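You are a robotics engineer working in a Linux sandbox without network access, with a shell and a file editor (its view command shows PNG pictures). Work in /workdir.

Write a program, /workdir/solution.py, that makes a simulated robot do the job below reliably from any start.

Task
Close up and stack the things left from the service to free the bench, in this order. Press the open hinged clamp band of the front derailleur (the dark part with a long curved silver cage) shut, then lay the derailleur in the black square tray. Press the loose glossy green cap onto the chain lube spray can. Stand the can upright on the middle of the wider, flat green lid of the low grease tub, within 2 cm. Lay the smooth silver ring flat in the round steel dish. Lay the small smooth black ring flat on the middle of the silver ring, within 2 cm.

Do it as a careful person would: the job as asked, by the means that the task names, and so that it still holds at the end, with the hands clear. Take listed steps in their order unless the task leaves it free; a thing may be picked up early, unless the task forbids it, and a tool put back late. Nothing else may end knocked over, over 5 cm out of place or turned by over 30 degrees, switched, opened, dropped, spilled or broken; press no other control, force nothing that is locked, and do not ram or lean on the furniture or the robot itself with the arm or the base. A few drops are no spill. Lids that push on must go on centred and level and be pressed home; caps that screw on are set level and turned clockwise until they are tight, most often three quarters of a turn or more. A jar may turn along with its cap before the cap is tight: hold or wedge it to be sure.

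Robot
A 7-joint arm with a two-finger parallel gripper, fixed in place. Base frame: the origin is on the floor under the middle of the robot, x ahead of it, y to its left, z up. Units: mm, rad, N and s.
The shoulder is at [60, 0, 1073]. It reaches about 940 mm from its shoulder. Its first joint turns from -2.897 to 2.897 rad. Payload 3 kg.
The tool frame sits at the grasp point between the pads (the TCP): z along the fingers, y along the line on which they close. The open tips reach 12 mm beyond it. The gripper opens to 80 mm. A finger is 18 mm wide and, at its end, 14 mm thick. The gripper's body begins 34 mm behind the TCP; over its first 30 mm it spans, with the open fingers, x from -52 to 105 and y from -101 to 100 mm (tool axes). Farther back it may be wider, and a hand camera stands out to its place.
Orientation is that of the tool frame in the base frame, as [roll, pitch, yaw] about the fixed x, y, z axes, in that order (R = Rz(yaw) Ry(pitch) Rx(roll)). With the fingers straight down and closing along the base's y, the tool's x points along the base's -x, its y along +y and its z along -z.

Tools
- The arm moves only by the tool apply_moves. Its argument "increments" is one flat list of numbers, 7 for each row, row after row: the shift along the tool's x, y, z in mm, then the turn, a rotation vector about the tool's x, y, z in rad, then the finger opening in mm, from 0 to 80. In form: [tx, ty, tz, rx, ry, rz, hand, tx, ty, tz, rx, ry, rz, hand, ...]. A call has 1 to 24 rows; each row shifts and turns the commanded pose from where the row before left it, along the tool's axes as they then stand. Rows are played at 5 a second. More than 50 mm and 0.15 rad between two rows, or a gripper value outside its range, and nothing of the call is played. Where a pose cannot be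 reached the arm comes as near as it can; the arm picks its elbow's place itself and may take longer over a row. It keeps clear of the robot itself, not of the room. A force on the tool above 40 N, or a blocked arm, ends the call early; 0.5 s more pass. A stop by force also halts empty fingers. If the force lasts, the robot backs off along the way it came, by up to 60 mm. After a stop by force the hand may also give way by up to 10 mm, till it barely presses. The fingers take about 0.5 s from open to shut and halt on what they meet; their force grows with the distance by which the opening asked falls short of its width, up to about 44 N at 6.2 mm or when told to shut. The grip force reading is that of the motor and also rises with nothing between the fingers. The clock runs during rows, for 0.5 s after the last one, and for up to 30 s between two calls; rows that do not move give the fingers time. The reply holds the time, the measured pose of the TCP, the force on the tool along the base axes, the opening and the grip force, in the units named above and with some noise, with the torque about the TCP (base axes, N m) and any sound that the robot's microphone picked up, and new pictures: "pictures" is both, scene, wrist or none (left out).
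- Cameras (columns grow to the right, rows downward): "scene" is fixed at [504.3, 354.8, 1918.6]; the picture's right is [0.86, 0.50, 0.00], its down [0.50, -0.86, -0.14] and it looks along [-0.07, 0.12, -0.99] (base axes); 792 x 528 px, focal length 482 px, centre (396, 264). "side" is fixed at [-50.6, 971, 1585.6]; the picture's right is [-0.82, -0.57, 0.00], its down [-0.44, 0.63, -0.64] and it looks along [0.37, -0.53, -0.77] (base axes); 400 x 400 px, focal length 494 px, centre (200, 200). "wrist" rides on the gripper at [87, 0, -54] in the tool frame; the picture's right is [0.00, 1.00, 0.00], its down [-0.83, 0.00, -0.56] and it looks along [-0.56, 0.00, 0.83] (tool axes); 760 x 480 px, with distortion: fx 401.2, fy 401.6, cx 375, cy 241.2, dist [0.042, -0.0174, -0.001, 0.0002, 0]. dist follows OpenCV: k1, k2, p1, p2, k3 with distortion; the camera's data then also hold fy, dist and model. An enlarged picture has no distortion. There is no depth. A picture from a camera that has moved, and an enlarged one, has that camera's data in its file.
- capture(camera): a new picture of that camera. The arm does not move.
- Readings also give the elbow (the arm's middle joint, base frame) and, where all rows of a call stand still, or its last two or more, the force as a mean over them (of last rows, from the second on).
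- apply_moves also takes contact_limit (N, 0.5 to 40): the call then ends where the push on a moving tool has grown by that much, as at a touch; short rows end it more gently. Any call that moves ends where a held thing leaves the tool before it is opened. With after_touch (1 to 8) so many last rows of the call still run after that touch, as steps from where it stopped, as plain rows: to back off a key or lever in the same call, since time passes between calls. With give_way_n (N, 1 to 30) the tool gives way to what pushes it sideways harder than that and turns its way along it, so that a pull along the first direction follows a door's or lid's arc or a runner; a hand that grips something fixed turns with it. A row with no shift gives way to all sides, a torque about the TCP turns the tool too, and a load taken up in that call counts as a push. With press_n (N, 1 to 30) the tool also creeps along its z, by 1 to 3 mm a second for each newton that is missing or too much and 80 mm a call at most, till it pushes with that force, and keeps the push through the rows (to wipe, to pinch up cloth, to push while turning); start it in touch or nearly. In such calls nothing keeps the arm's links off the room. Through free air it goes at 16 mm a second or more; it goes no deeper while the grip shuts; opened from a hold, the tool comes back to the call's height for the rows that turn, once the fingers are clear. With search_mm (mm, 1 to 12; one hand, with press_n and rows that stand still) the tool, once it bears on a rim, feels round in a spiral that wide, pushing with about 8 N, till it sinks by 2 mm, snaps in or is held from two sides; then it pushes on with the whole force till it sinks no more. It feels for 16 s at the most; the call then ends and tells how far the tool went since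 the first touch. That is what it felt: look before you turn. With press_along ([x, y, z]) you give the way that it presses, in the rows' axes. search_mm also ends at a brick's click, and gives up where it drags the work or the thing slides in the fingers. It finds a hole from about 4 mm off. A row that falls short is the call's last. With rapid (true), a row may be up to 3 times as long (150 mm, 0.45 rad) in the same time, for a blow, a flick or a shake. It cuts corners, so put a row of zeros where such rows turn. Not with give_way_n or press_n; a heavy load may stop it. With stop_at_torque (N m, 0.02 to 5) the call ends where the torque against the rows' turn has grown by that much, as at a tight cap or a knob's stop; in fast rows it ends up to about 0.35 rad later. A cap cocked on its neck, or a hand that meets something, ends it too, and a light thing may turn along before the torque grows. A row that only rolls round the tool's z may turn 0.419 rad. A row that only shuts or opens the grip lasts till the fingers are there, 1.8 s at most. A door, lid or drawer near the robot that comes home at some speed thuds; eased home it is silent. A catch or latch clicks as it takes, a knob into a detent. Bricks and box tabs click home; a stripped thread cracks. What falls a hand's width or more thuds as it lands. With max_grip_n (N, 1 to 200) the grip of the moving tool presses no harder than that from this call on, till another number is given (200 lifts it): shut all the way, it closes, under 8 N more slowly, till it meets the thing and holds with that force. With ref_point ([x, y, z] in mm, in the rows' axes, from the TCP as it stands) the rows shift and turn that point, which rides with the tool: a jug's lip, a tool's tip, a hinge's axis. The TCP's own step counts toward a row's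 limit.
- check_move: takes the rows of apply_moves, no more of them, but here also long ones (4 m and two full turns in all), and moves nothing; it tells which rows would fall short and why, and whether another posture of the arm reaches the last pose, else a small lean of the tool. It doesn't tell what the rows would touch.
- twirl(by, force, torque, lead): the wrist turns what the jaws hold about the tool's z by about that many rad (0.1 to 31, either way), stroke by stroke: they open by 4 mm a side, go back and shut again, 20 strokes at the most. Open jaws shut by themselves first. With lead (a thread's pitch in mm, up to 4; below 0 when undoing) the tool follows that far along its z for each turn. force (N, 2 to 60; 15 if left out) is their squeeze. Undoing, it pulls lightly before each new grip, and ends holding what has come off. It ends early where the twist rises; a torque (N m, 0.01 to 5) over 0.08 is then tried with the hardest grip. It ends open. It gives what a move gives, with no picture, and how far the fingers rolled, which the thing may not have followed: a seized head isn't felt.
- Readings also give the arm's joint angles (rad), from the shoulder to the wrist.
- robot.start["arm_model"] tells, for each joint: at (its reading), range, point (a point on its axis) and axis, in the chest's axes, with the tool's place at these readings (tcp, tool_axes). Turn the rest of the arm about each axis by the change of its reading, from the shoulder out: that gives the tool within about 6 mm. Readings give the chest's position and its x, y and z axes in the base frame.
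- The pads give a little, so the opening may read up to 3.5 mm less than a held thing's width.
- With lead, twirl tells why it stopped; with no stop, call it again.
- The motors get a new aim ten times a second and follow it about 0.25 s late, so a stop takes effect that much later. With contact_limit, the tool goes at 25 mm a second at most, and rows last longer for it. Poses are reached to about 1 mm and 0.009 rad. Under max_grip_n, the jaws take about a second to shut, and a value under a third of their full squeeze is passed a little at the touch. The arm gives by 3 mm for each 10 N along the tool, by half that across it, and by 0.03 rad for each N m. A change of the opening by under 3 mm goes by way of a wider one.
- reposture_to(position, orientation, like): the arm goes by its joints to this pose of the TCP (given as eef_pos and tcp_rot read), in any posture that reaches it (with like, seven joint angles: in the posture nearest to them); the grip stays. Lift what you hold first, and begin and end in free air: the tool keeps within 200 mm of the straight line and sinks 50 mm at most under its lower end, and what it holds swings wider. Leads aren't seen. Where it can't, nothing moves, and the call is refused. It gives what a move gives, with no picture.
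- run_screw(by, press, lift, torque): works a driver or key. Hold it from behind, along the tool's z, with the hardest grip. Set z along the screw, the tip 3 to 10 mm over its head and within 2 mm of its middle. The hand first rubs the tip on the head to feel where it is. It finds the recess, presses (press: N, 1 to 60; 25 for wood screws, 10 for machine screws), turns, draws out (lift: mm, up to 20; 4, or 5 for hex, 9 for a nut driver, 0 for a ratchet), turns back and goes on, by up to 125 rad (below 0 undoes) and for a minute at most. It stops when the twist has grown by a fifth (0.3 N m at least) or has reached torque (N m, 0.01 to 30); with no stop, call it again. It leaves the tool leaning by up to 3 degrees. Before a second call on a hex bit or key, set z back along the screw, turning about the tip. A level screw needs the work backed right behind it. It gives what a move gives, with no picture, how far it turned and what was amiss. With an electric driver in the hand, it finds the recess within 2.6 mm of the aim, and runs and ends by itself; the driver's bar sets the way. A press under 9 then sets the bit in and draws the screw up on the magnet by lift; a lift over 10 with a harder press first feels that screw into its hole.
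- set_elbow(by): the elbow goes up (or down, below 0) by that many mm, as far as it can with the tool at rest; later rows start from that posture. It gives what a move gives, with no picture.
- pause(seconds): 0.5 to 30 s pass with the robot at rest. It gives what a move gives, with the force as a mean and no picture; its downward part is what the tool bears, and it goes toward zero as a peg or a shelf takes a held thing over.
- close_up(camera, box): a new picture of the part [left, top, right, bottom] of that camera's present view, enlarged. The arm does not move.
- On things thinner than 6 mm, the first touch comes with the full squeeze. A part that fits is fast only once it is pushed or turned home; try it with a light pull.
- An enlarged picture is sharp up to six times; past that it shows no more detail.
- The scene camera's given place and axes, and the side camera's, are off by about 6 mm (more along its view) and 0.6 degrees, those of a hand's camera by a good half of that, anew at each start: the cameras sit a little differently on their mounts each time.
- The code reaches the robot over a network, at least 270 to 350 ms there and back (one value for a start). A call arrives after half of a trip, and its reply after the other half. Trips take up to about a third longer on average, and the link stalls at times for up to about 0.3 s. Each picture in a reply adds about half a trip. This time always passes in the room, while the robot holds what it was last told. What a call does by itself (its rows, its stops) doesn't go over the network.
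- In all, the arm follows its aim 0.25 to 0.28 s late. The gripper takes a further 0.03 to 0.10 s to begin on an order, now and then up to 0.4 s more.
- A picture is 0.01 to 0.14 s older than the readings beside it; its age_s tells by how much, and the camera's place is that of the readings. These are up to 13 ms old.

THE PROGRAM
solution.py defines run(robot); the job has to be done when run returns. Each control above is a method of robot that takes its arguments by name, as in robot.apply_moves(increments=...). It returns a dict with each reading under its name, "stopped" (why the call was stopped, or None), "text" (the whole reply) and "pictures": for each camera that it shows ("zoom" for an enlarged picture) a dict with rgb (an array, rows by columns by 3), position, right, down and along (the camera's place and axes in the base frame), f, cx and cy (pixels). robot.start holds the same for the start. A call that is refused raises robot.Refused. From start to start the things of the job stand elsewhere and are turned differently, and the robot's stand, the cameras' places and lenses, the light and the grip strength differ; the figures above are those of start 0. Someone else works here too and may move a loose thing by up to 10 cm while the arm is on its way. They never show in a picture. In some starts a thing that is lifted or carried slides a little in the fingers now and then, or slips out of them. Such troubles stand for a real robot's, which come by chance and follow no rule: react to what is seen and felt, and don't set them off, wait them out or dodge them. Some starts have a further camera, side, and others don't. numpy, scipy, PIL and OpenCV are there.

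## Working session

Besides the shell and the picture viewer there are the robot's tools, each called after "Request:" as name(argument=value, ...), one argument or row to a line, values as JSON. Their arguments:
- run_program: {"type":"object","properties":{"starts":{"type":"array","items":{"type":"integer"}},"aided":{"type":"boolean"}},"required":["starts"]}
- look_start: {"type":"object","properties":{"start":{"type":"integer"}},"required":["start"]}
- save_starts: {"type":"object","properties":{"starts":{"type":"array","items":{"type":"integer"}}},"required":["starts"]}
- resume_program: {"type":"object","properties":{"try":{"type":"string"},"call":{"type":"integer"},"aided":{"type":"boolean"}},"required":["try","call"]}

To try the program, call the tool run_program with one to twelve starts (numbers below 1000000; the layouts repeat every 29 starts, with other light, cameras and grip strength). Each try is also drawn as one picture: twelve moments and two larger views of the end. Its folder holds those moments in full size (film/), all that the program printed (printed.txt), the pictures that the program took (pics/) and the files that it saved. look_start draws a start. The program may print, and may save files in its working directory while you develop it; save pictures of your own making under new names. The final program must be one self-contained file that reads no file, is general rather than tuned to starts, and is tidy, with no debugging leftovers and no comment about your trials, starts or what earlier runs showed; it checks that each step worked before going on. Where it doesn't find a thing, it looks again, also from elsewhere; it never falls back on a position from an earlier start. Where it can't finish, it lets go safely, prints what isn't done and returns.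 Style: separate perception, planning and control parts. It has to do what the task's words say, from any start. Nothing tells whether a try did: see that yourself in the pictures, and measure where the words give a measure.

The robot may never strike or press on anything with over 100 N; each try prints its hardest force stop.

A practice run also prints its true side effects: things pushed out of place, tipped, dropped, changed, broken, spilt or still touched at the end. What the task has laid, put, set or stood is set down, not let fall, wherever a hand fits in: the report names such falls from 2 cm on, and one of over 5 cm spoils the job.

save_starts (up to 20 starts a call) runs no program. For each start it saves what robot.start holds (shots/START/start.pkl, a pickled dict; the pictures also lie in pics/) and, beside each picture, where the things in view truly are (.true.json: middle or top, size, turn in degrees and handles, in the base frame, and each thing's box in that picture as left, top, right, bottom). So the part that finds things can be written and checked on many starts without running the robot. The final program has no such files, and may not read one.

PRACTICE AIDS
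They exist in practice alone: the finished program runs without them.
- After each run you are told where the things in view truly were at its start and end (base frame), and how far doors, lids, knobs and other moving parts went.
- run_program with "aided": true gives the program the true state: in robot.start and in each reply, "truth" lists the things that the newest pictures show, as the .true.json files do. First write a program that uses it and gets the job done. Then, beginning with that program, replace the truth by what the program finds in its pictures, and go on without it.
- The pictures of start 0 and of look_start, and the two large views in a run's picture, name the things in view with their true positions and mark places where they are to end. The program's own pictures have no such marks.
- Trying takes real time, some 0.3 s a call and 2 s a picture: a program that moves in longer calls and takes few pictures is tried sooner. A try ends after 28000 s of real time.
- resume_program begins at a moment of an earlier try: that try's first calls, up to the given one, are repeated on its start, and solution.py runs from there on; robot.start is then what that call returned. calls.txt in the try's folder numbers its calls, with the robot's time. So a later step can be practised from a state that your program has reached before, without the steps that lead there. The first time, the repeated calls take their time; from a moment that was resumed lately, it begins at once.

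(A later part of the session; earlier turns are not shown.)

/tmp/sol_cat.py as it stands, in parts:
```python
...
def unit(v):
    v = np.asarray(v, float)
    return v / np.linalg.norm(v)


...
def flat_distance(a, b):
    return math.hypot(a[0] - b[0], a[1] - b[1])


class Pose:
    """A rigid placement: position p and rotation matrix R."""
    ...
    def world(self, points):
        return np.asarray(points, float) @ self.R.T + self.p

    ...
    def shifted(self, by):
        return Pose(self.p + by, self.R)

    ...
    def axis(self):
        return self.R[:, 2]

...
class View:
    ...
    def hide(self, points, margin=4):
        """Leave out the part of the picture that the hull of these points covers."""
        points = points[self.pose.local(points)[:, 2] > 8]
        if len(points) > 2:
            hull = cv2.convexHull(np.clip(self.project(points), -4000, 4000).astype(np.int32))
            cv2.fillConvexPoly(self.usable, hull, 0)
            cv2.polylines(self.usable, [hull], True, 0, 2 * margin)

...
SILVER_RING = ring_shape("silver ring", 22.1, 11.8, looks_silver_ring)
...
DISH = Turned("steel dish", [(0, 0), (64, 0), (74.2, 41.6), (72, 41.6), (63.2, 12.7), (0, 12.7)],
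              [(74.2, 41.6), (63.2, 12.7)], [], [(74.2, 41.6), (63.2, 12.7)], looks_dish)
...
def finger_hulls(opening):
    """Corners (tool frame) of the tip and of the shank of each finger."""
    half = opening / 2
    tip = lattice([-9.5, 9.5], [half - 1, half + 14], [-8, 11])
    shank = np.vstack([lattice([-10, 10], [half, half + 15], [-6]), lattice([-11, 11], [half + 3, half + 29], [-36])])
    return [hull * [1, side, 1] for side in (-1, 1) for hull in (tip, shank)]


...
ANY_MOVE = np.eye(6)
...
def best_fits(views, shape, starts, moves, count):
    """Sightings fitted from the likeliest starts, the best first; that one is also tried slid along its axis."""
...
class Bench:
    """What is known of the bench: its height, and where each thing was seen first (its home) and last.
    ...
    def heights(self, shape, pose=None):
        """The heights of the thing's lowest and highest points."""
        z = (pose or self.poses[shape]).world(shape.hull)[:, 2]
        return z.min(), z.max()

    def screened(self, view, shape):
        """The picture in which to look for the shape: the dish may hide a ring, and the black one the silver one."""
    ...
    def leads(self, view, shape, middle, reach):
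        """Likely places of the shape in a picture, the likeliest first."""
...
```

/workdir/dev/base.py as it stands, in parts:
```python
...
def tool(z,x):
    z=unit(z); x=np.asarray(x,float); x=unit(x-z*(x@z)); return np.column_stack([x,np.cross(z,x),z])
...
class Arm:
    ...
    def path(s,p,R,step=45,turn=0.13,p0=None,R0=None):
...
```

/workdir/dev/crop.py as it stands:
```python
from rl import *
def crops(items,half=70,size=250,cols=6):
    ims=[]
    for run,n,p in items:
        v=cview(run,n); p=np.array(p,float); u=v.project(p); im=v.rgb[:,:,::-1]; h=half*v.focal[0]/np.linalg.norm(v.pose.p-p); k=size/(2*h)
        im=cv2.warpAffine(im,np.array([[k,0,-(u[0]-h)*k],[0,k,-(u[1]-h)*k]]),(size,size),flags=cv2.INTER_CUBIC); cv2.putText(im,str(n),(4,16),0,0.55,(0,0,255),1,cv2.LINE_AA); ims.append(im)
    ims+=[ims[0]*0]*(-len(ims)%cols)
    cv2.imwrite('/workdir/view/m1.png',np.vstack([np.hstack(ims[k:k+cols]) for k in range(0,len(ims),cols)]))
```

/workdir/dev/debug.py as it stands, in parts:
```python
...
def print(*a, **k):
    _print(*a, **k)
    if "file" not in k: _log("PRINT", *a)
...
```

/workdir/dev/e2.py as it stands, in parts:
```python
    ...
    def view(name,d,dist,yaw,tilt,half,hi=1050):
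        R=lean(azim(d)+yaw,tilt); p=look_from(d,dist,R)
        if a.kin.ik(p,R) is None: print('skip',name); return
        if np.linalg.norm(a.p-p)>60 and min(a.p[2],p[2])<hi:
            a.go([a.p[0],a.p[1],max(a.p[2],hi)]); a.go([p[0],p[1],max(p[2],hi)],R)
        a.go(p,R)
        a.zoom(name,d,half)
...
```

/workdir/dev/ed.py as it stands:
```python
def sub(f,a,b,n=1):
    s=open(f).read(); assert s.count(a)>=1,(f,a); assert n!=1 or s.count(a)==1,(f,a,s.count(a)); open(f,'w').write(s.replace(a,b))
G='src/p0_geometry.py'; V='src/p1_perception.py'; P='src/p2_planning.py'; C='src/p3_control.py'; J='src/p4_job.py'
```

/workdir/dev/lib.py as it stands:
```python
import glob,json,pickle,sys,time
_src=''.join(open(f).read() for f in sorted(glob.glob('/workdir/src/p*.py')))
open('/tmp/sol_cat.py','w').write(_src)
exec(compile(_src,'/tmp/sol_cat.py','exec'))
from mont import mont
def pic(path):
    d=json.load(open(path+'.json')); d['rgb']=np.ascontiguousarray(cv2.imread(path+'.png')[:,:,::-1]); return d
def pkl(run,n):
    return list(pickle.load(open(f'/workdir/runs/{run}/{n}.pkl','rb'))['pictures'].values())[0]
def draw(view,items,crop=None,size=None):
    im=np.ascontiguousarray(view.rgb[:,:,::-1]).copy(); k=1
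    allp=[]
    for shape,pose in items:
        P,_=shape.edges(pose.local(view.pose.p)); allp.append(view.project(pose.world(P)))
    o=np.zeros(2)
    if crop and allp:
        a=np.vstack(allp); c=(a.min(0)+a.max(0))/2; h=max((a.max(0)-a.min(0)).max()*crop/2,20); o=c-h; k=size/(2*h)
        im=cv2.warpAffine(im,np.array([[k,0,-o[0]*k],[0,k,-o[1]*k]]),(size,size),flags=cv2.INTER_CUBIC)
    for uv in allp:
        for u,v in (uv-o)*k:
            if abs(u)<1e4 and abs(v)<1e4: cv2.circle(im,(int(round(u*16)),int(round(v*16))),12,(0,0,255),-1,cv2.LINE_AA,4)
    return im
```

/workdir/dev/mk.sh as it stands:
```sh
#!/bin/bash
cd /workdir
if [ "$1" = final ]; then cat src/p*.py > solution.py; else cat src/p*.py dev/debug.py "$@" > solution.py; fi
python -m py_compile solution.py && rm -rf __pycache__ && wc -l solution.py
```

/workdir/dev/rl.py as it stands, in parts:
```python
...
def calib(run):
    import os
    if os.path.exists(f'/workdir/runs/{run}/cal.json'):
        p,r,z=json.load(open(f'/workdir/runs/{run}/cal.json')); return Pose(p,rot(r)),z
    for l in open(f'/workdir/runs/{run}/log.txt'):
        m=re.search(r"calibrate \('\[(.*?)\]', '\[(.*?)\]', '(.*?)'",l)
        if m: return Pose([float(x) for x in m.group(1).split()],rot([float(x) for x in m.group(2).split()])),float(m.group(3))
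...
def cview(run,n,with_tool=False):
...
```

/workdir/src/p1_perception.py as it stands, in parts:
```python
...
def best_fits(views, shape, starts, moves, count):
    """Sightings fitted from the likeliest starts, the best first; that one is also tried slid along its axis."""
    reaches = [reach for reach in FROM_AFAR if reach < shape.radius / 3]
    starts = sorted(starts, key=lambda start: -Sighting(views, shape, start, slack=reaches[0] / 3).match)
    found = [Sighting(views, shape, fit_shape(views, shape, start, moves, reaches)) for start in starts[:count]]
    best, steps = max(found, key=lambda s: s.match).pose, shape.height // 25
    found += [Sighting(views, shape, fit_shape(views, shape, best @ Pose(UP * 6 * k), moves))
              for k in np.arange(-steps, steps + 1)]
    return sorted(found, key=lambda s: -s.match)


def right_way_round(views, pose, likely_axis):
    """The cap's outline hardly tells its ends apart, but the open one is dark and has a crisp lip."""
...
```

View /workdir/view/m1.png

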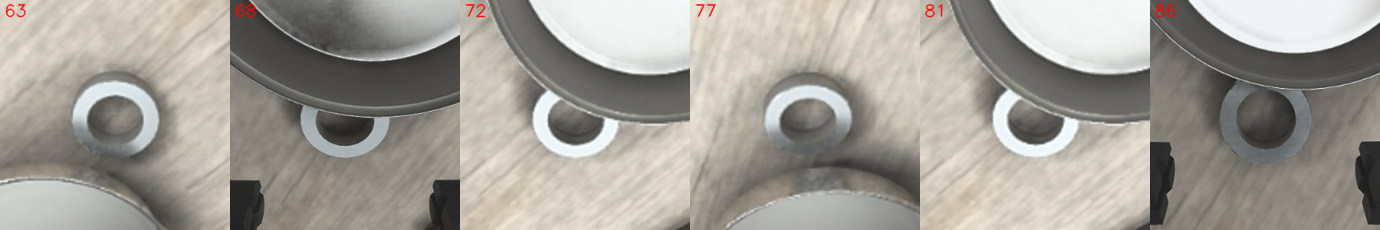

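```bash
cd /workdir/dev && cat > t60.py <<'E'
from rl import *
run='053_start20'
def vw(n,op=0):
    v=cview(run,n)
    for h in finger_hulls(op): v.hide(v.tool.world(h))
    return v
for a,b,true in ((144,148,[436,570,783]),):
    B=Bench(); B.height=calib(run)[1]; B.upset={SILVER_RING}; B.poses[DISH]=Pose([356.8,599.8,760.4]); true=np.array(true,float)
    va,vb=vw(a),vw(b); shape=SILVER_RING
    la=[s for s in B.leads(va,SILVER_RING,true,170) if flat_distance(s.middle,true)<22]; lb=B.leads(vb,SILVER_RING,la[0].middle,50)
    for s in la+lb: print(s.middle.round(1),s.pose.axis.round(2),round(s.match,2))
    views=[B.screened(v,shape) for v in (va,vb)]
    starts = [s.pose.shifted(unit(view.pose.p - s.middle) * nearer) for view, sightings in zip(views, [la[:4],lb[:3]]) for s in sightings for nearer in range(-24, 61, 4)]
    for s in best_fits(views, shape, starts, ANY_MOVE, 8): print('  ',s.middle.round(1),s.pose.axis.round(2),round(s.match,2),round(s.share,2),B.heights(shape,s.pose)[0].round(1))
E
python t60.py
```

```text
[436.2 569.5 782.4] [ 0.99 -0.17 -0.  ] 0.77
[436.2 569.5 782.4] [ 0.99 -0.17 -0.  ] 0.77
[436.4 569.3 782.4] [-0.98  0.18 -0.01] 0.78
[436.2 569.2 782.4] [ 0.98 -0.19  0.01] 0.77
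   [430.8 569.2 772.3] [ 0.98 -0.18  0.02] 0.77 0.59 750.1
   [436.2 569.5 782.5] [-0.99  0.17  0.  ] 0.77 0.77 760.6
   [436.2 569.6 782.4] [ 0.99 -0.17 -0.  ] 0.76 0.77 760.4
   [436.2 569.6 782.4] [ 0.99 -0.17 -0.  ] 0.76 0.77 760.5
   [430.8 569.  772.3] [ 0.98 -0.17  0.02] 0.76 0.59 750.1
   [436.2 569.6 782.4] [ 0.99 -0.17 -0.  ] 0.75 0.77 760.3
   [430.9 568.9 772.4] [ 0.98 -0.17  0.03] 0.73 0.6 750.2
   [425.7 568.6 762.7] [ 0.98 -0.18  0.03] 0.71 0.53 740.4
   [425.8 568.8 763.1] [ 0.98 -0.2   0.03] 0.71 0.53 740.9
```

```bash
cd /workdir && python - <<'E'
import sys; sys.path.insert(0,'dev')
from ed import *
sub(V,'''    return sorted(found, key=lambda s: -s.match)


def right_way''','''    return sorted(found, key=lambda s: -s.match - 0.2 * s.share)


def right_way''')
E
cd dev && python t59.py | head -6; cd ..; sed -i 's/^_WHICH = .*/_WHICH = {CAP: 3, SILVER_RING: 0}; _STEPS = [2]; _LATE = 0.0; _SEED = 0/' dev/x_slip.py; dev/mk.sh dev/x_slip.py
```

```text
[np.float64(0.75), np.float64(0.74)] [(np.float64(0.79), np.float64(0.62)), (np.float64(0.76), np.float64(0.62))]
136 140 (array([436.8, 569.5, 781.9]), 90.63958129108374, [array([0.74, 1.  ]), array([0.78, 0.57])])
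[np.float64(0.77), np.float64(0.77)] [(np.float64(0.78), np.float64(0.57)), (np.float64(0.77), np.float64(0.58))]
144 148 (array([436.2, 569.5, 782.5]), 89.98065011278167, [array([0.76, 1.  ]), array([0.76, 0.55])])
[np.float64(0.78), np.float64(0.69), np.float64(0.68)] [(np.float64(0.87), np.float64(0.61)), (np.float64(0.83), np.float64(0.64)), (np.float64(0.82), np.float64(0.65))]
77 81 (array([446.7, 561.8, 766.3]), 0.0, [array([0.78, 1.  ]), array([0.86, 0.65])])
2102 solution.py
```

Request:
run_program(
  starts=[2,5,12,16,21,26],
  aided=true,
)

```text
start 2: the program ran to its end; ended at 618 s after 225 calls; force stops 0; side effects: lubricant can/cap was dropped, not set down; picture: runs/054_start2/film.png
truly, at the start (base frame, mm): derailleur clamp band middle [518.0, -469.0, 798.0], turned to 100.0 degrees (shut 0.0, open 100.0); front derailleur middle [510.0, -513.0, 778.0], turned -153.0 degrees; gear tray top [443.0, -692.0, 763.0], turned 127.0 degrees; chain lube can middle [946.0, 64.0, 841.0], turned 96.0 degrees; grease tub lid middle [817.0, -166.0, 802.0], turned -135.0 degrees; headset cup middle [600.0, -425.0, 766.0], turned 5.0 degrees; parts dish top [610.0, -233.0, 774.0], turned -119.0 degrees; headset spacer middle [478.0, -400.0, 765.0], turned 24.0 degrees; lid middle [707.0, -85.0, 783.0], turned -135.0 degrees
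truly, at the end (base frame, mm): derailleur clamp band middle [518.0, -469.0, 798.0], turned to 100.0 degrees (shut 0.0, open 100.0); front derailleur middle [510.0, -513.0, 778.0], turned -153.0 degrees; gear tray top [443.0, -692.0, 763.0], turned 127.0 degrees; chain lube can middle [948.0, 64.0, 841.0], turned 97.0 degrees; grease tub lid middle [817.0, -166.0, 802.0], turned -135.0 degrees; headset cup middle [600.0, -425.0, 766.0], turned 5.0 degrees; parts dish top [610.0, -233.0, 774.0], turned -119.0 degrees; headset spacer middle [478.0, -400.0, 765.0], turned 24.0 degrees; lid middle [948.0, 64.0, 913.0], turned -155.0 degrees; grease tub middle [817.0, -166.0, 782.0], turned -135.0 degrees; bell lever middle [1021.0, -147.0, 777.0], turned to -0.0 degrees (shut 0.0, open 20.0); bicycle bell middle [1067.0, -169.0, 782.0], turned -115.0 degrees; bicycle lamp middle [1134.0, -87.0, 774.0], turned 150.0 degrees; tyre lever middle [986.0, -229.0, 764.0], turned -37.0 degrees; lamp key middle [1156.0, -77.0, 790.0], slid to -0.0 (shut 0.0, open 2.0); tyre lever middle [956.0, -251.0, 764.0], turned -44.0 degrees
truly, parts that move: derailleur clamp band turns from 0 (shut) to 100 (open) degrees: 100 at the start, 100 to 100 on the way, 100 at the end; derailleur cage slides from 0 (shut) to 12 (open) mm: -0 at the start, -0 to -0 on the way, -0 at the end; derailleur cable arm turns from 0 (shut) to 25 (open) degrees: -0 at the start, -0 to -0 on the way, -0 at the end; left pedal spindle turns from 0 (shut) to 360 (open) degrees: -0 at the start, -0 to -0 on the way, -0 at the end; bell lever turns from 0 (shut) to 20 (open) degrees: -0 at the start, -0 to -0 on the way, -0 at the end; lamp key slides from 0 (shut) to 2 (open) mm: -0 at the start, -0 to -0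 on the way, -0 at the end; kickstand foot slides from 0 (shut) to 40 (open) mm: 0 at the start, 0 to 0 on the way, 0 at the end
press the cap onto the can: deliberate slip at height 211
press the cap onto the can: deliberate slip at height 211
press the cap onto the can: deliberate slip at height 210
All steps are done.

start 5: the program ran to its end; ended at 502 s after 199 calls; force stops 0; side effects: lubricant can/cap on the floor; picture: runs/054_start5/film.png
truly, at the start (base frame, mm): derailleur clamp band middle [650.0, 389.0, 798.0], turned to 100.0 degrees (shut 0.0, open 100.0); front derailleur middle [607.0, 376.0, 778.0], turned 145.0 degrees; gear tray top [799.0, 319.0, 763.0], turned -145.0 degrees; chain lube can middle [21.0, 803.0, 841.0], turned 5.0 degrees; grease tub lid middle [237.0, 746.0, 802.0], turned -45.0 degrees; headset cup middle [389.0, 365.0, 766.0], turned -134.0 degrees; parts dish top [341.0, 501.0, 774.0], turned 152.0 degrees; headset spacer middle [497.0, 353.0, 765.0], turned -170.0 degrees; steel parts dish middle [341.0, 501.0, 781.0], turned 152.0 degrees; derailleur cable arm middle [535.0, 327.0, 798.0], turned to -0.0 degrees (shut 0.0, open 25.0); derailleur cage middle [588.0, 407.0, 802.0], slid to -0.0 (shut 0.0, open 12.0)
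truly, at the end (base frame, mm): derailleur clamp band middle [650.0, 389.0, 798.0], turned to 100.0 degrees (shut 0.0, open 100.0); front derailleur middle [607.0, 376.0, 778.0], turned 145.0 degrees; gear tray top [799.0, 319.0, 763.0], turned -145.0 degrees; chain lube can middle [21.0, 803.0, 841.0], turned 5.0 degrees; grease tub lid middle [237.0, 746.0, 802.0], turned -45.0 degrees; headset cup middle [389.0, 365.0, 766.0], turned -134.0 degrees; parts dish top [341.0, 501.0, 774.0], turned 152.0 degrees; headset spacer middle [497.0, 353.0, 765.0], turned -170.0 degrees
truly, parts that move: derailleur clamp band turns from 0 (shut) to 100 (open) degrees: 100 at the start, 100 to 100 on the way, 100 at the end; derailleur cable arm turns from 0 (shut) to 25 (open) degrees: -0 at the start, -0 to -0 on the way, -0 at the end; derailleur cage slides from 0 (shut) to 12 (open) mm: -0 at the start, -0 to -0 on the way, -0 at the end; left pedal spindle turns from 0 (shut) to 360 (open) degrees: -0 at the start, -0 to -0 on the way, -0 at the end; bell lever turns from 0 (shut) to 20 (open) degrees: -0 at the start, -0 to -0 on the way, -0 at the end; kickstand foot slides from 0 (shut) to 40 (open) mm: 0 at the start, 0 to 0 on the way, 0 at the end; kickstand lock collar turns from 0 (shut) to 180 (open) degrees: -0 at the start, -0 to -0 on the way, -0 at the end; lamp key slides from 0 (shut) to 2 (open) mm: -0 at the start, -0 to -0 on the way, -0 at the end
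press the cap onto the can: deliberate slip at height 203
Stopping: the green cap was not found
Not done: press the cap onto the can

start 12: the program ran to its end; ended at 507 s after 203 calls; force stops 0; side effects: lubricant can/cap on the floor; picture: runs/054_start12/film.png
truly, at the start (base frame, mm): derailleur clamp band middle [598.0, 232.0, 798.0], turned to 100.0 degrees (shut 0.0, open 100.0); front derailleur middle [642.0, 234.0, 778.0], turned -50.0 degrees; gear tray top [834.0, 81.0, 763.0], turned -47.0 degrees; chain lube can middle [182.0, 687.0, 841.0], turned 140.0 degrees; grease tub lid middle [343.0, 499.0, 802.0], turned -45.0 degrees; headset cup middle [576.0, 281.0, 766.0], turned -36.0 degrees; parts dish top [406.0, 307.0, 774.0], turned 40.0 degrees; headset spacer middle [538.0, 173.0, 765.0], turned 50.0 degrees; derailleur cage middle [653.0, 198.0, 802.0], slid to -0.0 (shut 0.0, open 12.0); steel parts dish middle [406.0, 307.0, 781.0], turned 40.0 degrees; jockey wheel middle [757.0, 66.0, 767.0], turned 53.0 degrees; derailleur cable arm middle [726.0, 262.0, 798.0], turned to -0.0 degrees (shut 0.0, open 25.0); jockey wheel middle [809.0, 19.0, 767.0], turned 73.0 degrees
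truly, at the end (base frame, mm): derailleur clamp band middle [598.0, 232.0, 798.0], turned to 100.0 degrees (shut 0.0, open 100.0); front derailleur middle [642.0, 234.0, 778.0], turned -50.0 degrees; gear tray top [834.0, 81.0, 763.0], turned -47.0 degrees; chain lube can middle [182.0, 687.0, 841.0], turned 140.0 degrees; grease tub lid middle [343.0, 498.0, 802.0], turned -45.0 degrees; headset cup middle [576.0, 281.0, 766.0], turned -36.0 degrees; parts dish top [406.0, 307.0, 774.0], turned 40.0 degrees; headset spacer middle [538.0, 173.0, 765.0], turned 50.0 degrees
truly, parts that move: derailleur clamp band turns from 0 (shut) to 100 (open) degrees: 100 at the start, 100 to 100 on the way, 100 at the end; derailleur cage slides from 0 (shut) to 12 (open) mm: -0 at the start, -0 to -0 on the way, -0 at the end; derailleur cable arm turns from 0 (shut) to 25 (open) degrees: -0 at the start, -0 to -0 on the way, -0 at the end; left pedal spindle turns from 0 (shut) to 360 (open) degrees: -0 at the start, -0 to -0 on the way, -0 at the end; bell lever turns from 0 (shut) to 20 (open) degrees: -0 at the start, -0 to -0 on the way, -0 at the end; right pedal spindle turns from 0 (shut) to 360 (open) degrees: -0 at the start, -0 to -0 on the way, -0 at the end; lamp key slides from 0 (shut) to 2 (open) mm: -0 at the start, -0 to -0 on the way, -0 at the end; kickstand foot slides from 0 (shut) to 40 (open) mm: 0 at the start, 0 to 0 on the way, 0 at the end
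press the cap onto the can: deliberate slip at height 202
Stopping: the green cap was not found
Not done: press the cap onto the can

start 16: the program ran to its end; ended at 427 s after 152 calls; force stops 0; side effects: lubricant can/cap was dropped, not set down; picture: runs/054_start16/film.png
truly, at the start (base frame, mm): derailleur clamp band middle [504.0, 368.0, 798.0], turned to 100.0 degrees (shut 0.0, open 100.0); front derailleur middle [544.0, 350.0, 778.0], turned -77.0 degrees; gear tray top [764.0, 284.0, 763.0], turned -145.0 degrees; chain lube can middle [86.0, 793.0, 841.0], turned -174.0 degrees; grease tub lid middle [202.0, 711.0, 802.0], turned -45.0 degrees; headset cup middle [483.0, 460.0, 766.0], turned 128.0 degrees; parts dish top [275.0, 544.0, 774.0], turned 105.0 degrees; headset spacer middle [420.0, 489.0, 765.0], turned -31.0 degrees; derailleur cage middle [538.0, 314.0, 802.0], slid to -0.0 (shut 0.0, open 12.0); derailleur cable arm middle [631.0, 338.0, 798.0], turned to -0.0 degrees (shut 0.0, open 25.0)
truly, at the end (base frame, mm): derailleur clamp band middle [504.0, 368.0, 798.0], turned to 100.0 degrees (shut 0.0, open 100.0); front derailleur middle [544.0, 350.0, 778.0], turned -77.0 degrees; gear tray top [764.0, 284.0, 763.0], turned -145.0 degrees; chain lube can middle [86.0, 794.0, 841.0], turned -174.0 degrees; grease tub lid middle [202.0, 711.0, 802.0], turned -45.0 degrees; headset cup middle [483.0, 460.0, 766.0], turned 128.0 degrees; parts dish top [275.0, 544.0, 774.0], turned 105.0 degrees; headset spacer middle [420.0, 489.0, 765.0], turned -31.0 degrees; lid middle [86.0, 794.0, 913.0], turned -19.0 degrees; grease tub middle [202.0, 711.0, 782.0], turned -45.0 degrees; bell lever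 middle [183.0, 915.0, 777.0], turned to -0.0 degrees (shut 0.0, open 20.0); bicycle bell middle [204.0, 961.0, 782.0], turned -25.0 degrees; tyre lever middle [265.0, 880.0, 764.0], turned 53.0 degrees; tyre lever middle [286.0, 850.0, 764.0], turned 46.0 degrees; tyre lever middle [308.0, 820.0, 764.0], turned 39.0 degrees; steel parts dish middle [275.0, 544.0, 781.0], turned 105.0 degrees
truly, parts that move: derailleur clamp band turns from 0 (shut) to 100 (open) degrees: 100 at the start, 100 to 100 on the way, 100 at the end; derailleur cage slides from 0 (shut) to 12 (open) mm: -0 at the start, -0 to -0 on the way, -0 at the end; derailleur cable arm turns from 0 (shut) to 25 (open) degrees: -0 at the start, -0 to -0 on the way, -0 at the end; left pedal spindle turns from 0 (shut) to 360 (open) degrees: -0 at the start, -0 to -0 on the way, -0 at the end; right pedal spindle turns from 0 (shut) to 360 (open) degrees: -0 at the start, -0 to -0 on the way, -0 at the end; bell lever turns from 0 (shut) to 20 (open) degrees: -0 at the start, -0 to -0 on the way, -0 at the end; kickstand foot slides from 0 (shut) to 40 (open) mm: 0 at the start, 0 to 0 on the way, 0 at the end; kickstand lock collar turns from 0 (shut) to 180 (open) degrees: -0 at the start, -0 to -0 on the way, -0 at the end
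press the cap onto the can: deliberate slip at height 203
press the cap onto the can: deliberate slip at height 200
press the cap onto the can: deliberate slip at height 200
All steps are done.

start 21: the program ran to its end; ended at 2389 s after 742 calls; force stops 0; side effects: lubricant can/cap was dropped, not set down; picture: runs/054_start21/film.png
truly, at the start (base frame, mm): derailleur clamp band middle [636.0, 207.0, 798.0], turned to 100.0 degrees (shut 0.0, open 100.0); front derailleur middle [679.0, 216.0, 778.0], turned -40.0 degrees; gear tray top [857.0, 174.0, 763.0], turned 125.0 degrees; chain lube can middle [108.0, 746.0, 841.0], turned 31.0 degrees; grease tub lid middle [343.0, 569.0, 802.0], turned -45.0 degrees; headset cup middle [550.0, 337.0, 766.0], turned -132.0 degrees; parts dish top [392.0, 392.0, 774.0], turned -141.0 degrees; headset spacer middle [580.0, 146.0, 765.0], turned 4.0 degrees; derailleur cage middle [695.0, 183.0, 802.0], slid to -0.0 (shut 0.0, open 12.0)
truly, at the end (base frame, mm): derailleur clamp band middle [636.0, 207.0, 798.0], turned to 100.0 degrees (shut 0.0, open 100.0); front derailleur middle [679.0, 216.0, 778.0], turned -40.0 degrees; gear tray top [857.0, 174.0, 763.0], turned 125.0 degrees; chain lube can middle [108.0, 746.0, 841.0], turned 31.0 degrees; grease tub lid middle [343.0, 569.0, 802.0], turned -45.0 degrees; headset cup middle [550.0, 337.0, 766.0], turned -132.0 degrees; parts dish top [392.0, 392.0, 774.0], turned -140.0 degrees; headset spacer middle [580.0, 146.0, 765.0], turned 4.0 degrees; lid middle [147.0, 689.0, 783.0], turned -51.0 degrees; bell lever middle [324.0, 773.0, 777.0], turned to -0.0 degrees (shut 0.0, open 20.0); bicycle lamp middle [263.0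, 887.0, 774.0], turned -120.0 degrees; bicycle bell middle [346.0, 819.0, 782.0], turned -25.0 degrees; small hex key middle [95.0, 970.0, 762.0], turned -45.0 degrees; grease tub middle [343.0, 569.0, 782.0], turned -45.0 degrees; medium hex key middle [136.0, 1014.0, 762.0], turned -37.0 degrees; tyre lever middle [406.0, 739.0, 764.0], turned 53.0 degrees
truly, parts that move: derailleur clamp band turns from 0 (shut) to 100 (open) degrees: 100 at the start, 100 to 100 on the way, 100 at the end; derailleur cage slides from 0 (shut) to 12 (open) mm: -0 at the start, -0 to -0 on the way, -0 at the end; derailleur cable arm turns from 0 (shut) to 25 (open) degrees: -0 at the start, -0 to -0 on the way, -0 at the end; left pedal spindle turns from 0 (shut) to 360 (open) degrees: -0 at the start, -0 to -0 on the way, -0 at the end; bell lever turns from 0 (shut) to 20 (open) degrees: -0 at the start, -0 to -0 on the way, -0 at the end; lamp key slides from 0 (shut) to 2 (open) mm: -0 at the start, -0 to -0 on the way, -0 at the end; kickstand foot slides from 0 (shut) to 40 (open) mm: 0 at the start, 0 to 0 on the way, 0 at the end
press the cap onto the can: deliberate slip at height 204
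press the cap onto the can: stopped in row 2: the held thing left the tool; the commanded pose is now the measured one
press the cap onto the can: the arm cannot both take and place the green cap
press the cap onto the can: the arm cannot both take and place the green cap
press the cap onto the can: deliberate slip at height 204
press the cap onto the can: deliberate slip at height 202
press the cap onto the can: the arm cannot both take and place the green cap
press the cap onto the can: the arm cannot both take and place the green cap
press the cap onto the can: the arm cannot both take and place the green cap
press the cap onto the can: the arm cannot both take and place the green cap
press the cap onto the can: the arm cannot both take and place the green cap
press the cap onto the can: the arm cannot both take and place the green cap
Not done: press the cap onto the can

start 26: the program ran to its end; ended at 439 s after 163 calls; force stops 0; side effects: lubricant can/cap was dropped, not set down; picture: runs/054_start26/film.png
truly, at the start (base frame, mm): derailleur clamp band middle [698.0, 3.0, 798.0], turned to 100.0 degrees (shut 0.0, open 100.0); front derailleur middle [686.0, 46.0, 778.0], turned 53.0 degrees; gear tray top [757.0, -248.0, 763.0], turned 97.0 degrees; chain lube can middle [692.0, 608.0, 841.0], turned -125.0 degrees; grease tub lid middle [695.0, 410.0, 802.0], turned -90.0 degrees; headset cup middle [524.0, 136.0, 766.0], turned 113.0 degrees; parts dish top [655.0, 240.0, 774.0], turned -90.0 degrees; headset spacer middle [546.0, -67.0, 765.0], turned 6.0 degrees; derailleur cable arm middle [640.0, 121.0, 798.0], turned to -0.0 degrees (shut 0.0, open 25.0); lid middle [560.0, 390.0, 783.0], turned -90.0 degrees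; steel parts dish middle [655.0, 240.0, 781.0], turned -90.0 degrees; derailleur cage middle [719.0, 64.0, 802.0], slid to -0.0 (shut 0.0, open 12.0)
truly, at the end (base frame, mm): derailleur clamp band middle [698.0, 3.0, 798.0], turned to 100.0 degrees (shut 0.0, open 100.0); front derailleur middle [686.0, 46.0, 778.0], turned 53.0 degrees; gear tray top [757.0, -248.0, 763.0], turned 97.0 degrees; chain lube can middle [692.0, 609.0, 841.0], turned -125.0 degrees; grease tub lid middle [695.0, 410.0, 802.0], turned -90.0 degrees; headset cup middle [524.0, 136.0, 766.0], turned 113.0 degrees; parts dish top [655.0, 240.0, 774.0], turned -90.0 degrees; headset spacer middle [546.0, -67.0, 765.0], turned 6.0 degrees; lid middle [692.0, 609.0, 913.0], turned -139.0 degrees; grease tub middle [695.0, 410.0, 782.0], turned -90.0 degrees; bell lever middle [826.0, 567.0, 777.0], turned to -0.0 degrees (shut 0.0, open 20.0); bicycle bell middle [874.0, 585.0, 782.0], turned -70.0 degrees; tyre lever middle [860.0, 485.0, 764.0], turned 8.0 degrees; tyre lever middle [854.0, 448.0, 764.0], turned 1.0 degrees; tyre lever middle [848.0, 412.0, 764.0], turned -6.0 degrees; lamp key middle [872.0, 713.0, 790.0], slid to -0.0 (shut 0.0, open 2.0)
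truly, parts that move: derailleur clamp band turns from 0 (shut) to 100 (open) degrees: 100 at the start, 100 to 100 on the way, 100 at the end; derailleur cable arm turns from 0 (shut) to 25 (open) degrees: -0 at the start, -0 to -0 on the way, -0 at the end; derailleur cage slides from 0 (shut) to 12 (open) mm: -0 at the start, -0 to -0 on the way, -0 at the end; left pedal spindle turns from 0 (shut) to 360 (open) degrees: -0 at the start, -0 to -0 on the way, -0 at the end; right pedal spindle turns from 0 (shut) to 360 (open) degrees: -0 at the start, -0 to -0 on the way, -0 at the end; bell lever turns from 0 (shut) to 20 (open) degrees: -0 at the start, -0 to -0 on the way, -0 at the end; kickstand foot slides from 0 (shut) to 40 (open) mm: 0 at the start, 0 to 0 on the way, 0 at the end; lamp key slides from 0 (shut) to 2 (open) mm: -0 at the start, -0 to -0 on the way, -0 at the end
press the cap onto the can: deliberate slip at height 211
press the cap onto the can: deliberate slip at height 211
press the cap onto the can: deliberate slip at height 212
All steps are done.
```

```bash
cd /workdir && N=70 python dev/sum.py 054_start21 | cut -c1-190; grep -n "grip green" runs/054_start21/log.txt | cut -c1-120 | head -60
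```

```text
== 054_start21
#37    117 #37 set_e 0 t98 [525.8 121.0 1024.2] F [0.3 0.4 0.5] op 79.9 out of reach, approached as far as the arm can: row 1
#70    175 PRINT press the cap onto the can: deliberate slip at height 204
#81    205 NOT located green cap true [262.0, 460.0, 961.0] tilt 0
#94    241 TRUTH-MOVED lid [290.0, 356.0, 783.0] 97.0 tilt 180 was [262.0, 460.0, 961.0]
#98    252 NOT located green cap true [290.0, 356.0, 783.0] tilt 180
#109   285 NOT located green cap true [290.0, 356.0, 783.0] tilt 180
#120   335 LOCATED green cap [290.1 356.1 780.6] tilt 177 match [0.93 0.92] base 220 true [290.0, 356.0, 783.0] tilt 180
#129   420 #129 set_e 0 t365 [290.3 355.8 1026.3] F [-0.2 -0.2 0.4] op 80.1 out of reach, approached as far as the arm can: row 1
#131   425 seen green cap [285.1 353.9 803.6] yaw -150 tilt 177 match 0.64 share 1.00 err [-4.9 -2.1]
#145   447 TRUTH-MOVED lid [288.0, 433.0, 783.0] 19.0 tilt 180 was [261.0, 461.0, 798.0]
#161   477 LOCATED green cap [287.7 433.2 781.3] tilt 179 match [0.91 0.96] base 322 true [288.0, 433.0, 783.0] tilt 180
#178   574 TRUTH-MOVED lid [219.0, 490.0, 783.0] -6.0 tilt 180 was [263.0, 459.0, 798.0]
#188   603 LOCATED green cap [219.1 490.1 782.2] tilt 180 match [0.97 0.95] base 327 true [219.0, 490.0, 783.0] tilt 180
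#204   679 TRUTH-MOVED lid [208.0, 474.0, 783.0] 0.0 tilt 180 was [264.0, 459.0, 798.0]
#209   695 #209 set_e 0 t610 [273.4 455.5 1023.0] F [-0.4 -0.3 -0.4] op 79.2 out of reach, approached as far as the arm can: row 1
#215   710 LOCATED green cap [208.1 474.0 782.0] tilt 179 match [0.98 0.97] base 340 true [208.0, 474.0, 783.0] tilt 180
#232   774 TRUTH-MOVED lid [216.0, 462.0, 783.0] -22.0 tilt 180 was [262.0, 459.0, 798.0]
#240   786 #240 set_e 0 t714 [142.4 443.3 1025.4] F [-0.1 -0.1 0.0] op 79.9 out of reach, approached as far as the arm can: row 1
#243   795 LOCATED green cap [215.3 462.3 782.0] tilt 179 match [0.96 0.98] base 347 true [216.0, 462.0, 783.0] tilt 180
#259   859 TRUTH-MOVED lid [220.0, 494.0, 783.0] -34.0 tilt 180 was [263.0, 458.0, 798.0]
#269   886 LOCATED green cap [219.6 494.0 782.0] tilt 180 match [0.98 0.96] base 333 true [220.0, 494.0, 783.0] tilt 180
#280   948 #280 apply 3 t871 [215.3 498.1 858.6] F [-0.2 0.7 -0.6] op 64.6 | HELD true-tool [-52 5 46] true-belief [-3 -5 -55] tilt 174/180
#281   949 #281 apply 13 t872 [215.3 498.3 858.9] F [-0.5 0.5 1.0] op 0.0 STOP stopped in row 2: the held thing left the tool; the commanded pose is now the measured one | HELD true-tool [-5
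#281   949 PRINT press the cap onto the can: stopped in row 2: the held thing left the tool; the commanded pose is now the measured one
#291   974 LOCATED green cap [209.6 486.5 781.1] tilt 179 match [0.93 0.96] base 266 true [209.0, 486.0, 783.0] tilt 180
#316   1049 TRUTH-MOVED lid [221.0, 490.0, 783.0] -97.0 tilt 180 was [265.0, 458.0, 798.0]
#326   1074 LOCATED green cap [220.4 490.1 782.2] tilt 179 match [0.97 0.95] base 333 true [221.0, 490.0, 783.0] tilt 180
#348   1153 #348 set_e 0 t1097 [272.1 455.6 1025.1] F [-0.6 -0.5 0.1] op 80.0 out of reach, approached as far as the arm can: row 1
#354   1163 LOCATED green cap [227.6 476.8 782.0] tilt 180 match [0.94 0.96] base 321 true [228.0, 477.0, 783.0] tilt 180
#370   1224 TRUTH-MOVED lid [217.0, 480.0, 783.0] -142.0 tilt 180 was [264.0, 459.0, 798.0]
#380   1245 LOCATED green cap [216.4 479.8 782.2] tilt 179 match [0.97 0.95] base 334 true [217.0, 480.0, 783.0] tilt 180
#398   1308 TRUTH-MOVED lid [221.0, 488.0, 783.0] 163.0 tilt 180 was [263.0, 457.0, 798.0]
#408   1334 LOCATED green cap [220.9 487.4 781.7] tilt 180 match [0.96 0.95] base 333 true [221.0, 488.0, 783.0] tilt 180
#426   1406 TRUTH-MOVED lid [214.0, 481.0, 783.0] 160.0 tilt 180 was [263.0, 459.0, 798.0]
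#436   1430 LOCATED green cap [213.6 481.2 781.9] tilt 180 match [0.97 0.96] base 337 true [214.0, 481.0, 783.0] tilt 180
#454   1494 TRUTH-MOVED lid [213.0, 479.0, 783.0] 128.0 tilt 180 was [263.0, 460.0, 798.0]
#456   1495 PRINT press the cap onto the can: the arm cannot both take and place the green cap
#469   1515 LOCATED green cap [213.0 479.2 781.8] tilt 179 match [0.97 0.96] base 336 true [213.0, 479.0, 783.0] tilt 180
#493   1593 TRUTH-MOVED lid [219.0, 493.0, 783.0] 61.0 tilt 180 was [264.0, 460.0, 798.0]
#498   1605 #498 set_e 0 t1606 [270.7 457.4 1024.6] F [0.3 -0.1 0.6] op 79.8 out of reach, approached as far as the arm can: row 1
#504   1616 LOCATED green cap [218.4 493.7 782.2] tilt 180 match [0.97 0.95] base 333 true [219.0, 493.0, 783.0] tilt 180
#520   1677 TRUTH-MOVED lid [218.0, 482.0, 783.0] 52.0 tilt 180 was [264.0, 460.0, 798.0]
#530   1699 LOCATED green cap [218.2 482.0 781.7] tilt 179 match [0.97 0.97] base 332 true [218.0, 482.0, 783.0] tilt 180
#557   1783 LOCATED green cap [227.6 476.2 782.2] tilt 179 match [0.94 0.96] base 323 true [228.0, 476.0, 783.0] tilt 180
#574   1840 TRUTH-MOVED lid [207.0, 471.0, 783.0] 21.0 tilt 180 was [264.0, 459.0, 798.0]
#584   1864 LOCATED green cap [206.6 470.9 782.4] tilt 178 match [0.98 0.97] base 341 true [207.0, 471.0, 783.0] tilt 180
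#611   1947 LOCATED green cap [240.2 460.4 793.4] tilt 91 match [0.99 0.98] base 296 true [240.0, 461.0, 793.0] tilt 90
#615   1976 seen green cap [217.6 455.1 793.8] yaw -166 tilt 91 match 0.99 share 1.00 err [-22.4 -5.9]
#632   1992 PRINT press the cap onto the can: the arm cannot both take and place the green cap
#639   2009 LOCATED green cap [264.1 460.3 793.0] tilt 90 match [0.98 0.99] base 247 true [264.0, 460.0, 792.0] tilt 90
#645   2019 seen green cap [241.0 461.6 793.2] yaw 178 tilt 90 match 0.99 share 1.00 err [-23.0 1.6]
#649   2048 seen green cap [241.5 460.9 793.2] yaw 179 tilt 90 match 0.96 share 1.00 err [-22.5 0.9]
#664   2065 #664 set_e 0 t2166 [262.3 459.2 1022.9] F [-0.5 0.1 0.4] op 80.0 out of reach, approached as far as the arm can: row 1
#667   2068 #667 set_e 0 t2173 [320.9 444.4 1024.7] F [-0.4 -0.4 0.1] op 80.0 out of reach, approached as far as the arm can: row 1
#674   2083 LOCATED green cap [235.0 454.0 782.8] tilt 0 stands match [0.96 0.97] base 320 true [235.0, 454.0, 783.0] tilt 0
#685   2099 #685 apply 12 t2219 [183.3 622.6 964.1] F [0.3 -0.2 0.5] op 79.9 heard: thud | HELD true-tool [-0 -62 181] true-belief [24 -57 -180] tilt 0/0
#687   2101 PRINT press the cap onto the can: deliberate slip at height 204
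#696   2125 LOCATED green cap [207.6 565.8 782.8] tilt 0 stands match [0.97 0.97] base 259 true [208.0, 566.0, 783.0] tilt 0
#714   2158 #714 apply 11 t2299 [124.1 727.0 961.8] F [-0.6 0.6 0.3] op 79.5 heard: thud | HELD true-tool [9 -44 179] true-belief [24 -37 -179] tilt 0/0
#716   2159 PRINT press the cap onto the can: deliberate slip at height 202
#725   2181 LOCATED green cap [147.1 689.5 782.8] tilt 0 stands match [0.93 0.93] base 242 true [147.0, 689.0, 783.0] tilt 0
#728   2191 PRINT press the cap onto the can: the arm cannot both take and place the green cap
#731   2202 PRINT press the cap onto the can: the arm cannot both take and place the green cap
#734   2211 PRINT press the cap onto the can: the arm cannot both take and place the green cap
#736   2219 PRINT press the cap onto the can: the arm cannot both take and place the green cap
#738   2227 PRINT press the cap onto the can: the arm cannot both take and place the green cap
#740   2235 PRINT press the cap onto the can: the arm cannot both take and place the green cap
#742   2240 PRINT Not done: press the cap onto the can
76:  153    grip green cap 6 ('[0.0 0.0 23.0]', 'rel 0.00', 'w 65')
173:  403    grip green cap 66 ('[-1.2 0.0 7.7]', 'rel 2.88', 'w 65')
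217:  523    grip green cap 64 ('[-3.5 0.0 9.2]', 'rel 2.24', 'w 65')
252:  637    grip green cap 66 ('[-3.5 0.0 9.1]', 'rel 2.26', 'w 65')
287:  736    grip green cap 64 ('[-3.5 0.0 9.2]', 'rel 2.24', 'w 65')
323:  823    grip green cap 66 ('[-3.5 0.0 9.2]', 'rel 2.25', 'w 65')
357:  917    grip green cap 66 ('[-3.5 0.0 9.1]', 'rel 2.26', 'w 65')
396: 1016    grip green cap 64 ('[-3.5 0.0 9.2]', 'rel 2.24', 'w 65')
432: 1102    grip green cap 66 ('[-3.5 0.0 9.2]', 'rel 2.25', 'w 65')
468: 1192    grip green cap 66 ('[-3.5 0.0 9.2]', 'rel 2.25', 'w 65')
502: 1272    grip green cap 64 ('[-3.5 0.0 9.2]', 'rel 2.24', 'w 65')
538: 1365    grip green cap 66 ('[-3.5 0.0 9.2]', 'rel 2.25', 'w 65')
574: 1462    grip green cap 66 ('[-3.5 0.0 9.2]', 'rel 2.25', 'w 65')
625: 1559    grip green cap 66 ('[-3.5 0.0 9.2]', 'rel 2.25', 'w 65')
661: 1645    grip green cap 66 ('[-3.5 0.0 9.1]', 'rel 2.26', 'w 65')
695: 1724    grip green cap 64 ('[-3.5 0.0 9.2]', 'rel 2.25', 'w 65')
730: 1809    grip green cap 64 ('[-3.5 0.0 9.2]', 'rel 2.24', 'w 65')
765: 1888    grip green cap 66 ('[-3.6 0.0 9.2]', 'rel 2.23', 'w 65')
800: 1966    grip green cap 66 ('[-4.5 0.0 33.9]', 'rel 1.59', 'w 65')
844: 2036    grip green cap 66 ('[-7.8 0.0 35.7]', 'rel 1.36', 'w 65')
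881: 2083    grip green cap 6 ('[0.0 0.0 23.0]', 'rel 0.00', 'w 65')
919: 2138    grip green cap 6 ('[0.0 0.0 23.0]', 'rel 0.00', 'w 65')
955: 2191    grip green cap 6 None
962: 2202    grip green cap 6 None
969: 2211    grip green cap 6 None
975: 2219    grip green cap 6 None
981: 2227    grip green cap 6 None
987: 2235    grip green cap 6 None
```

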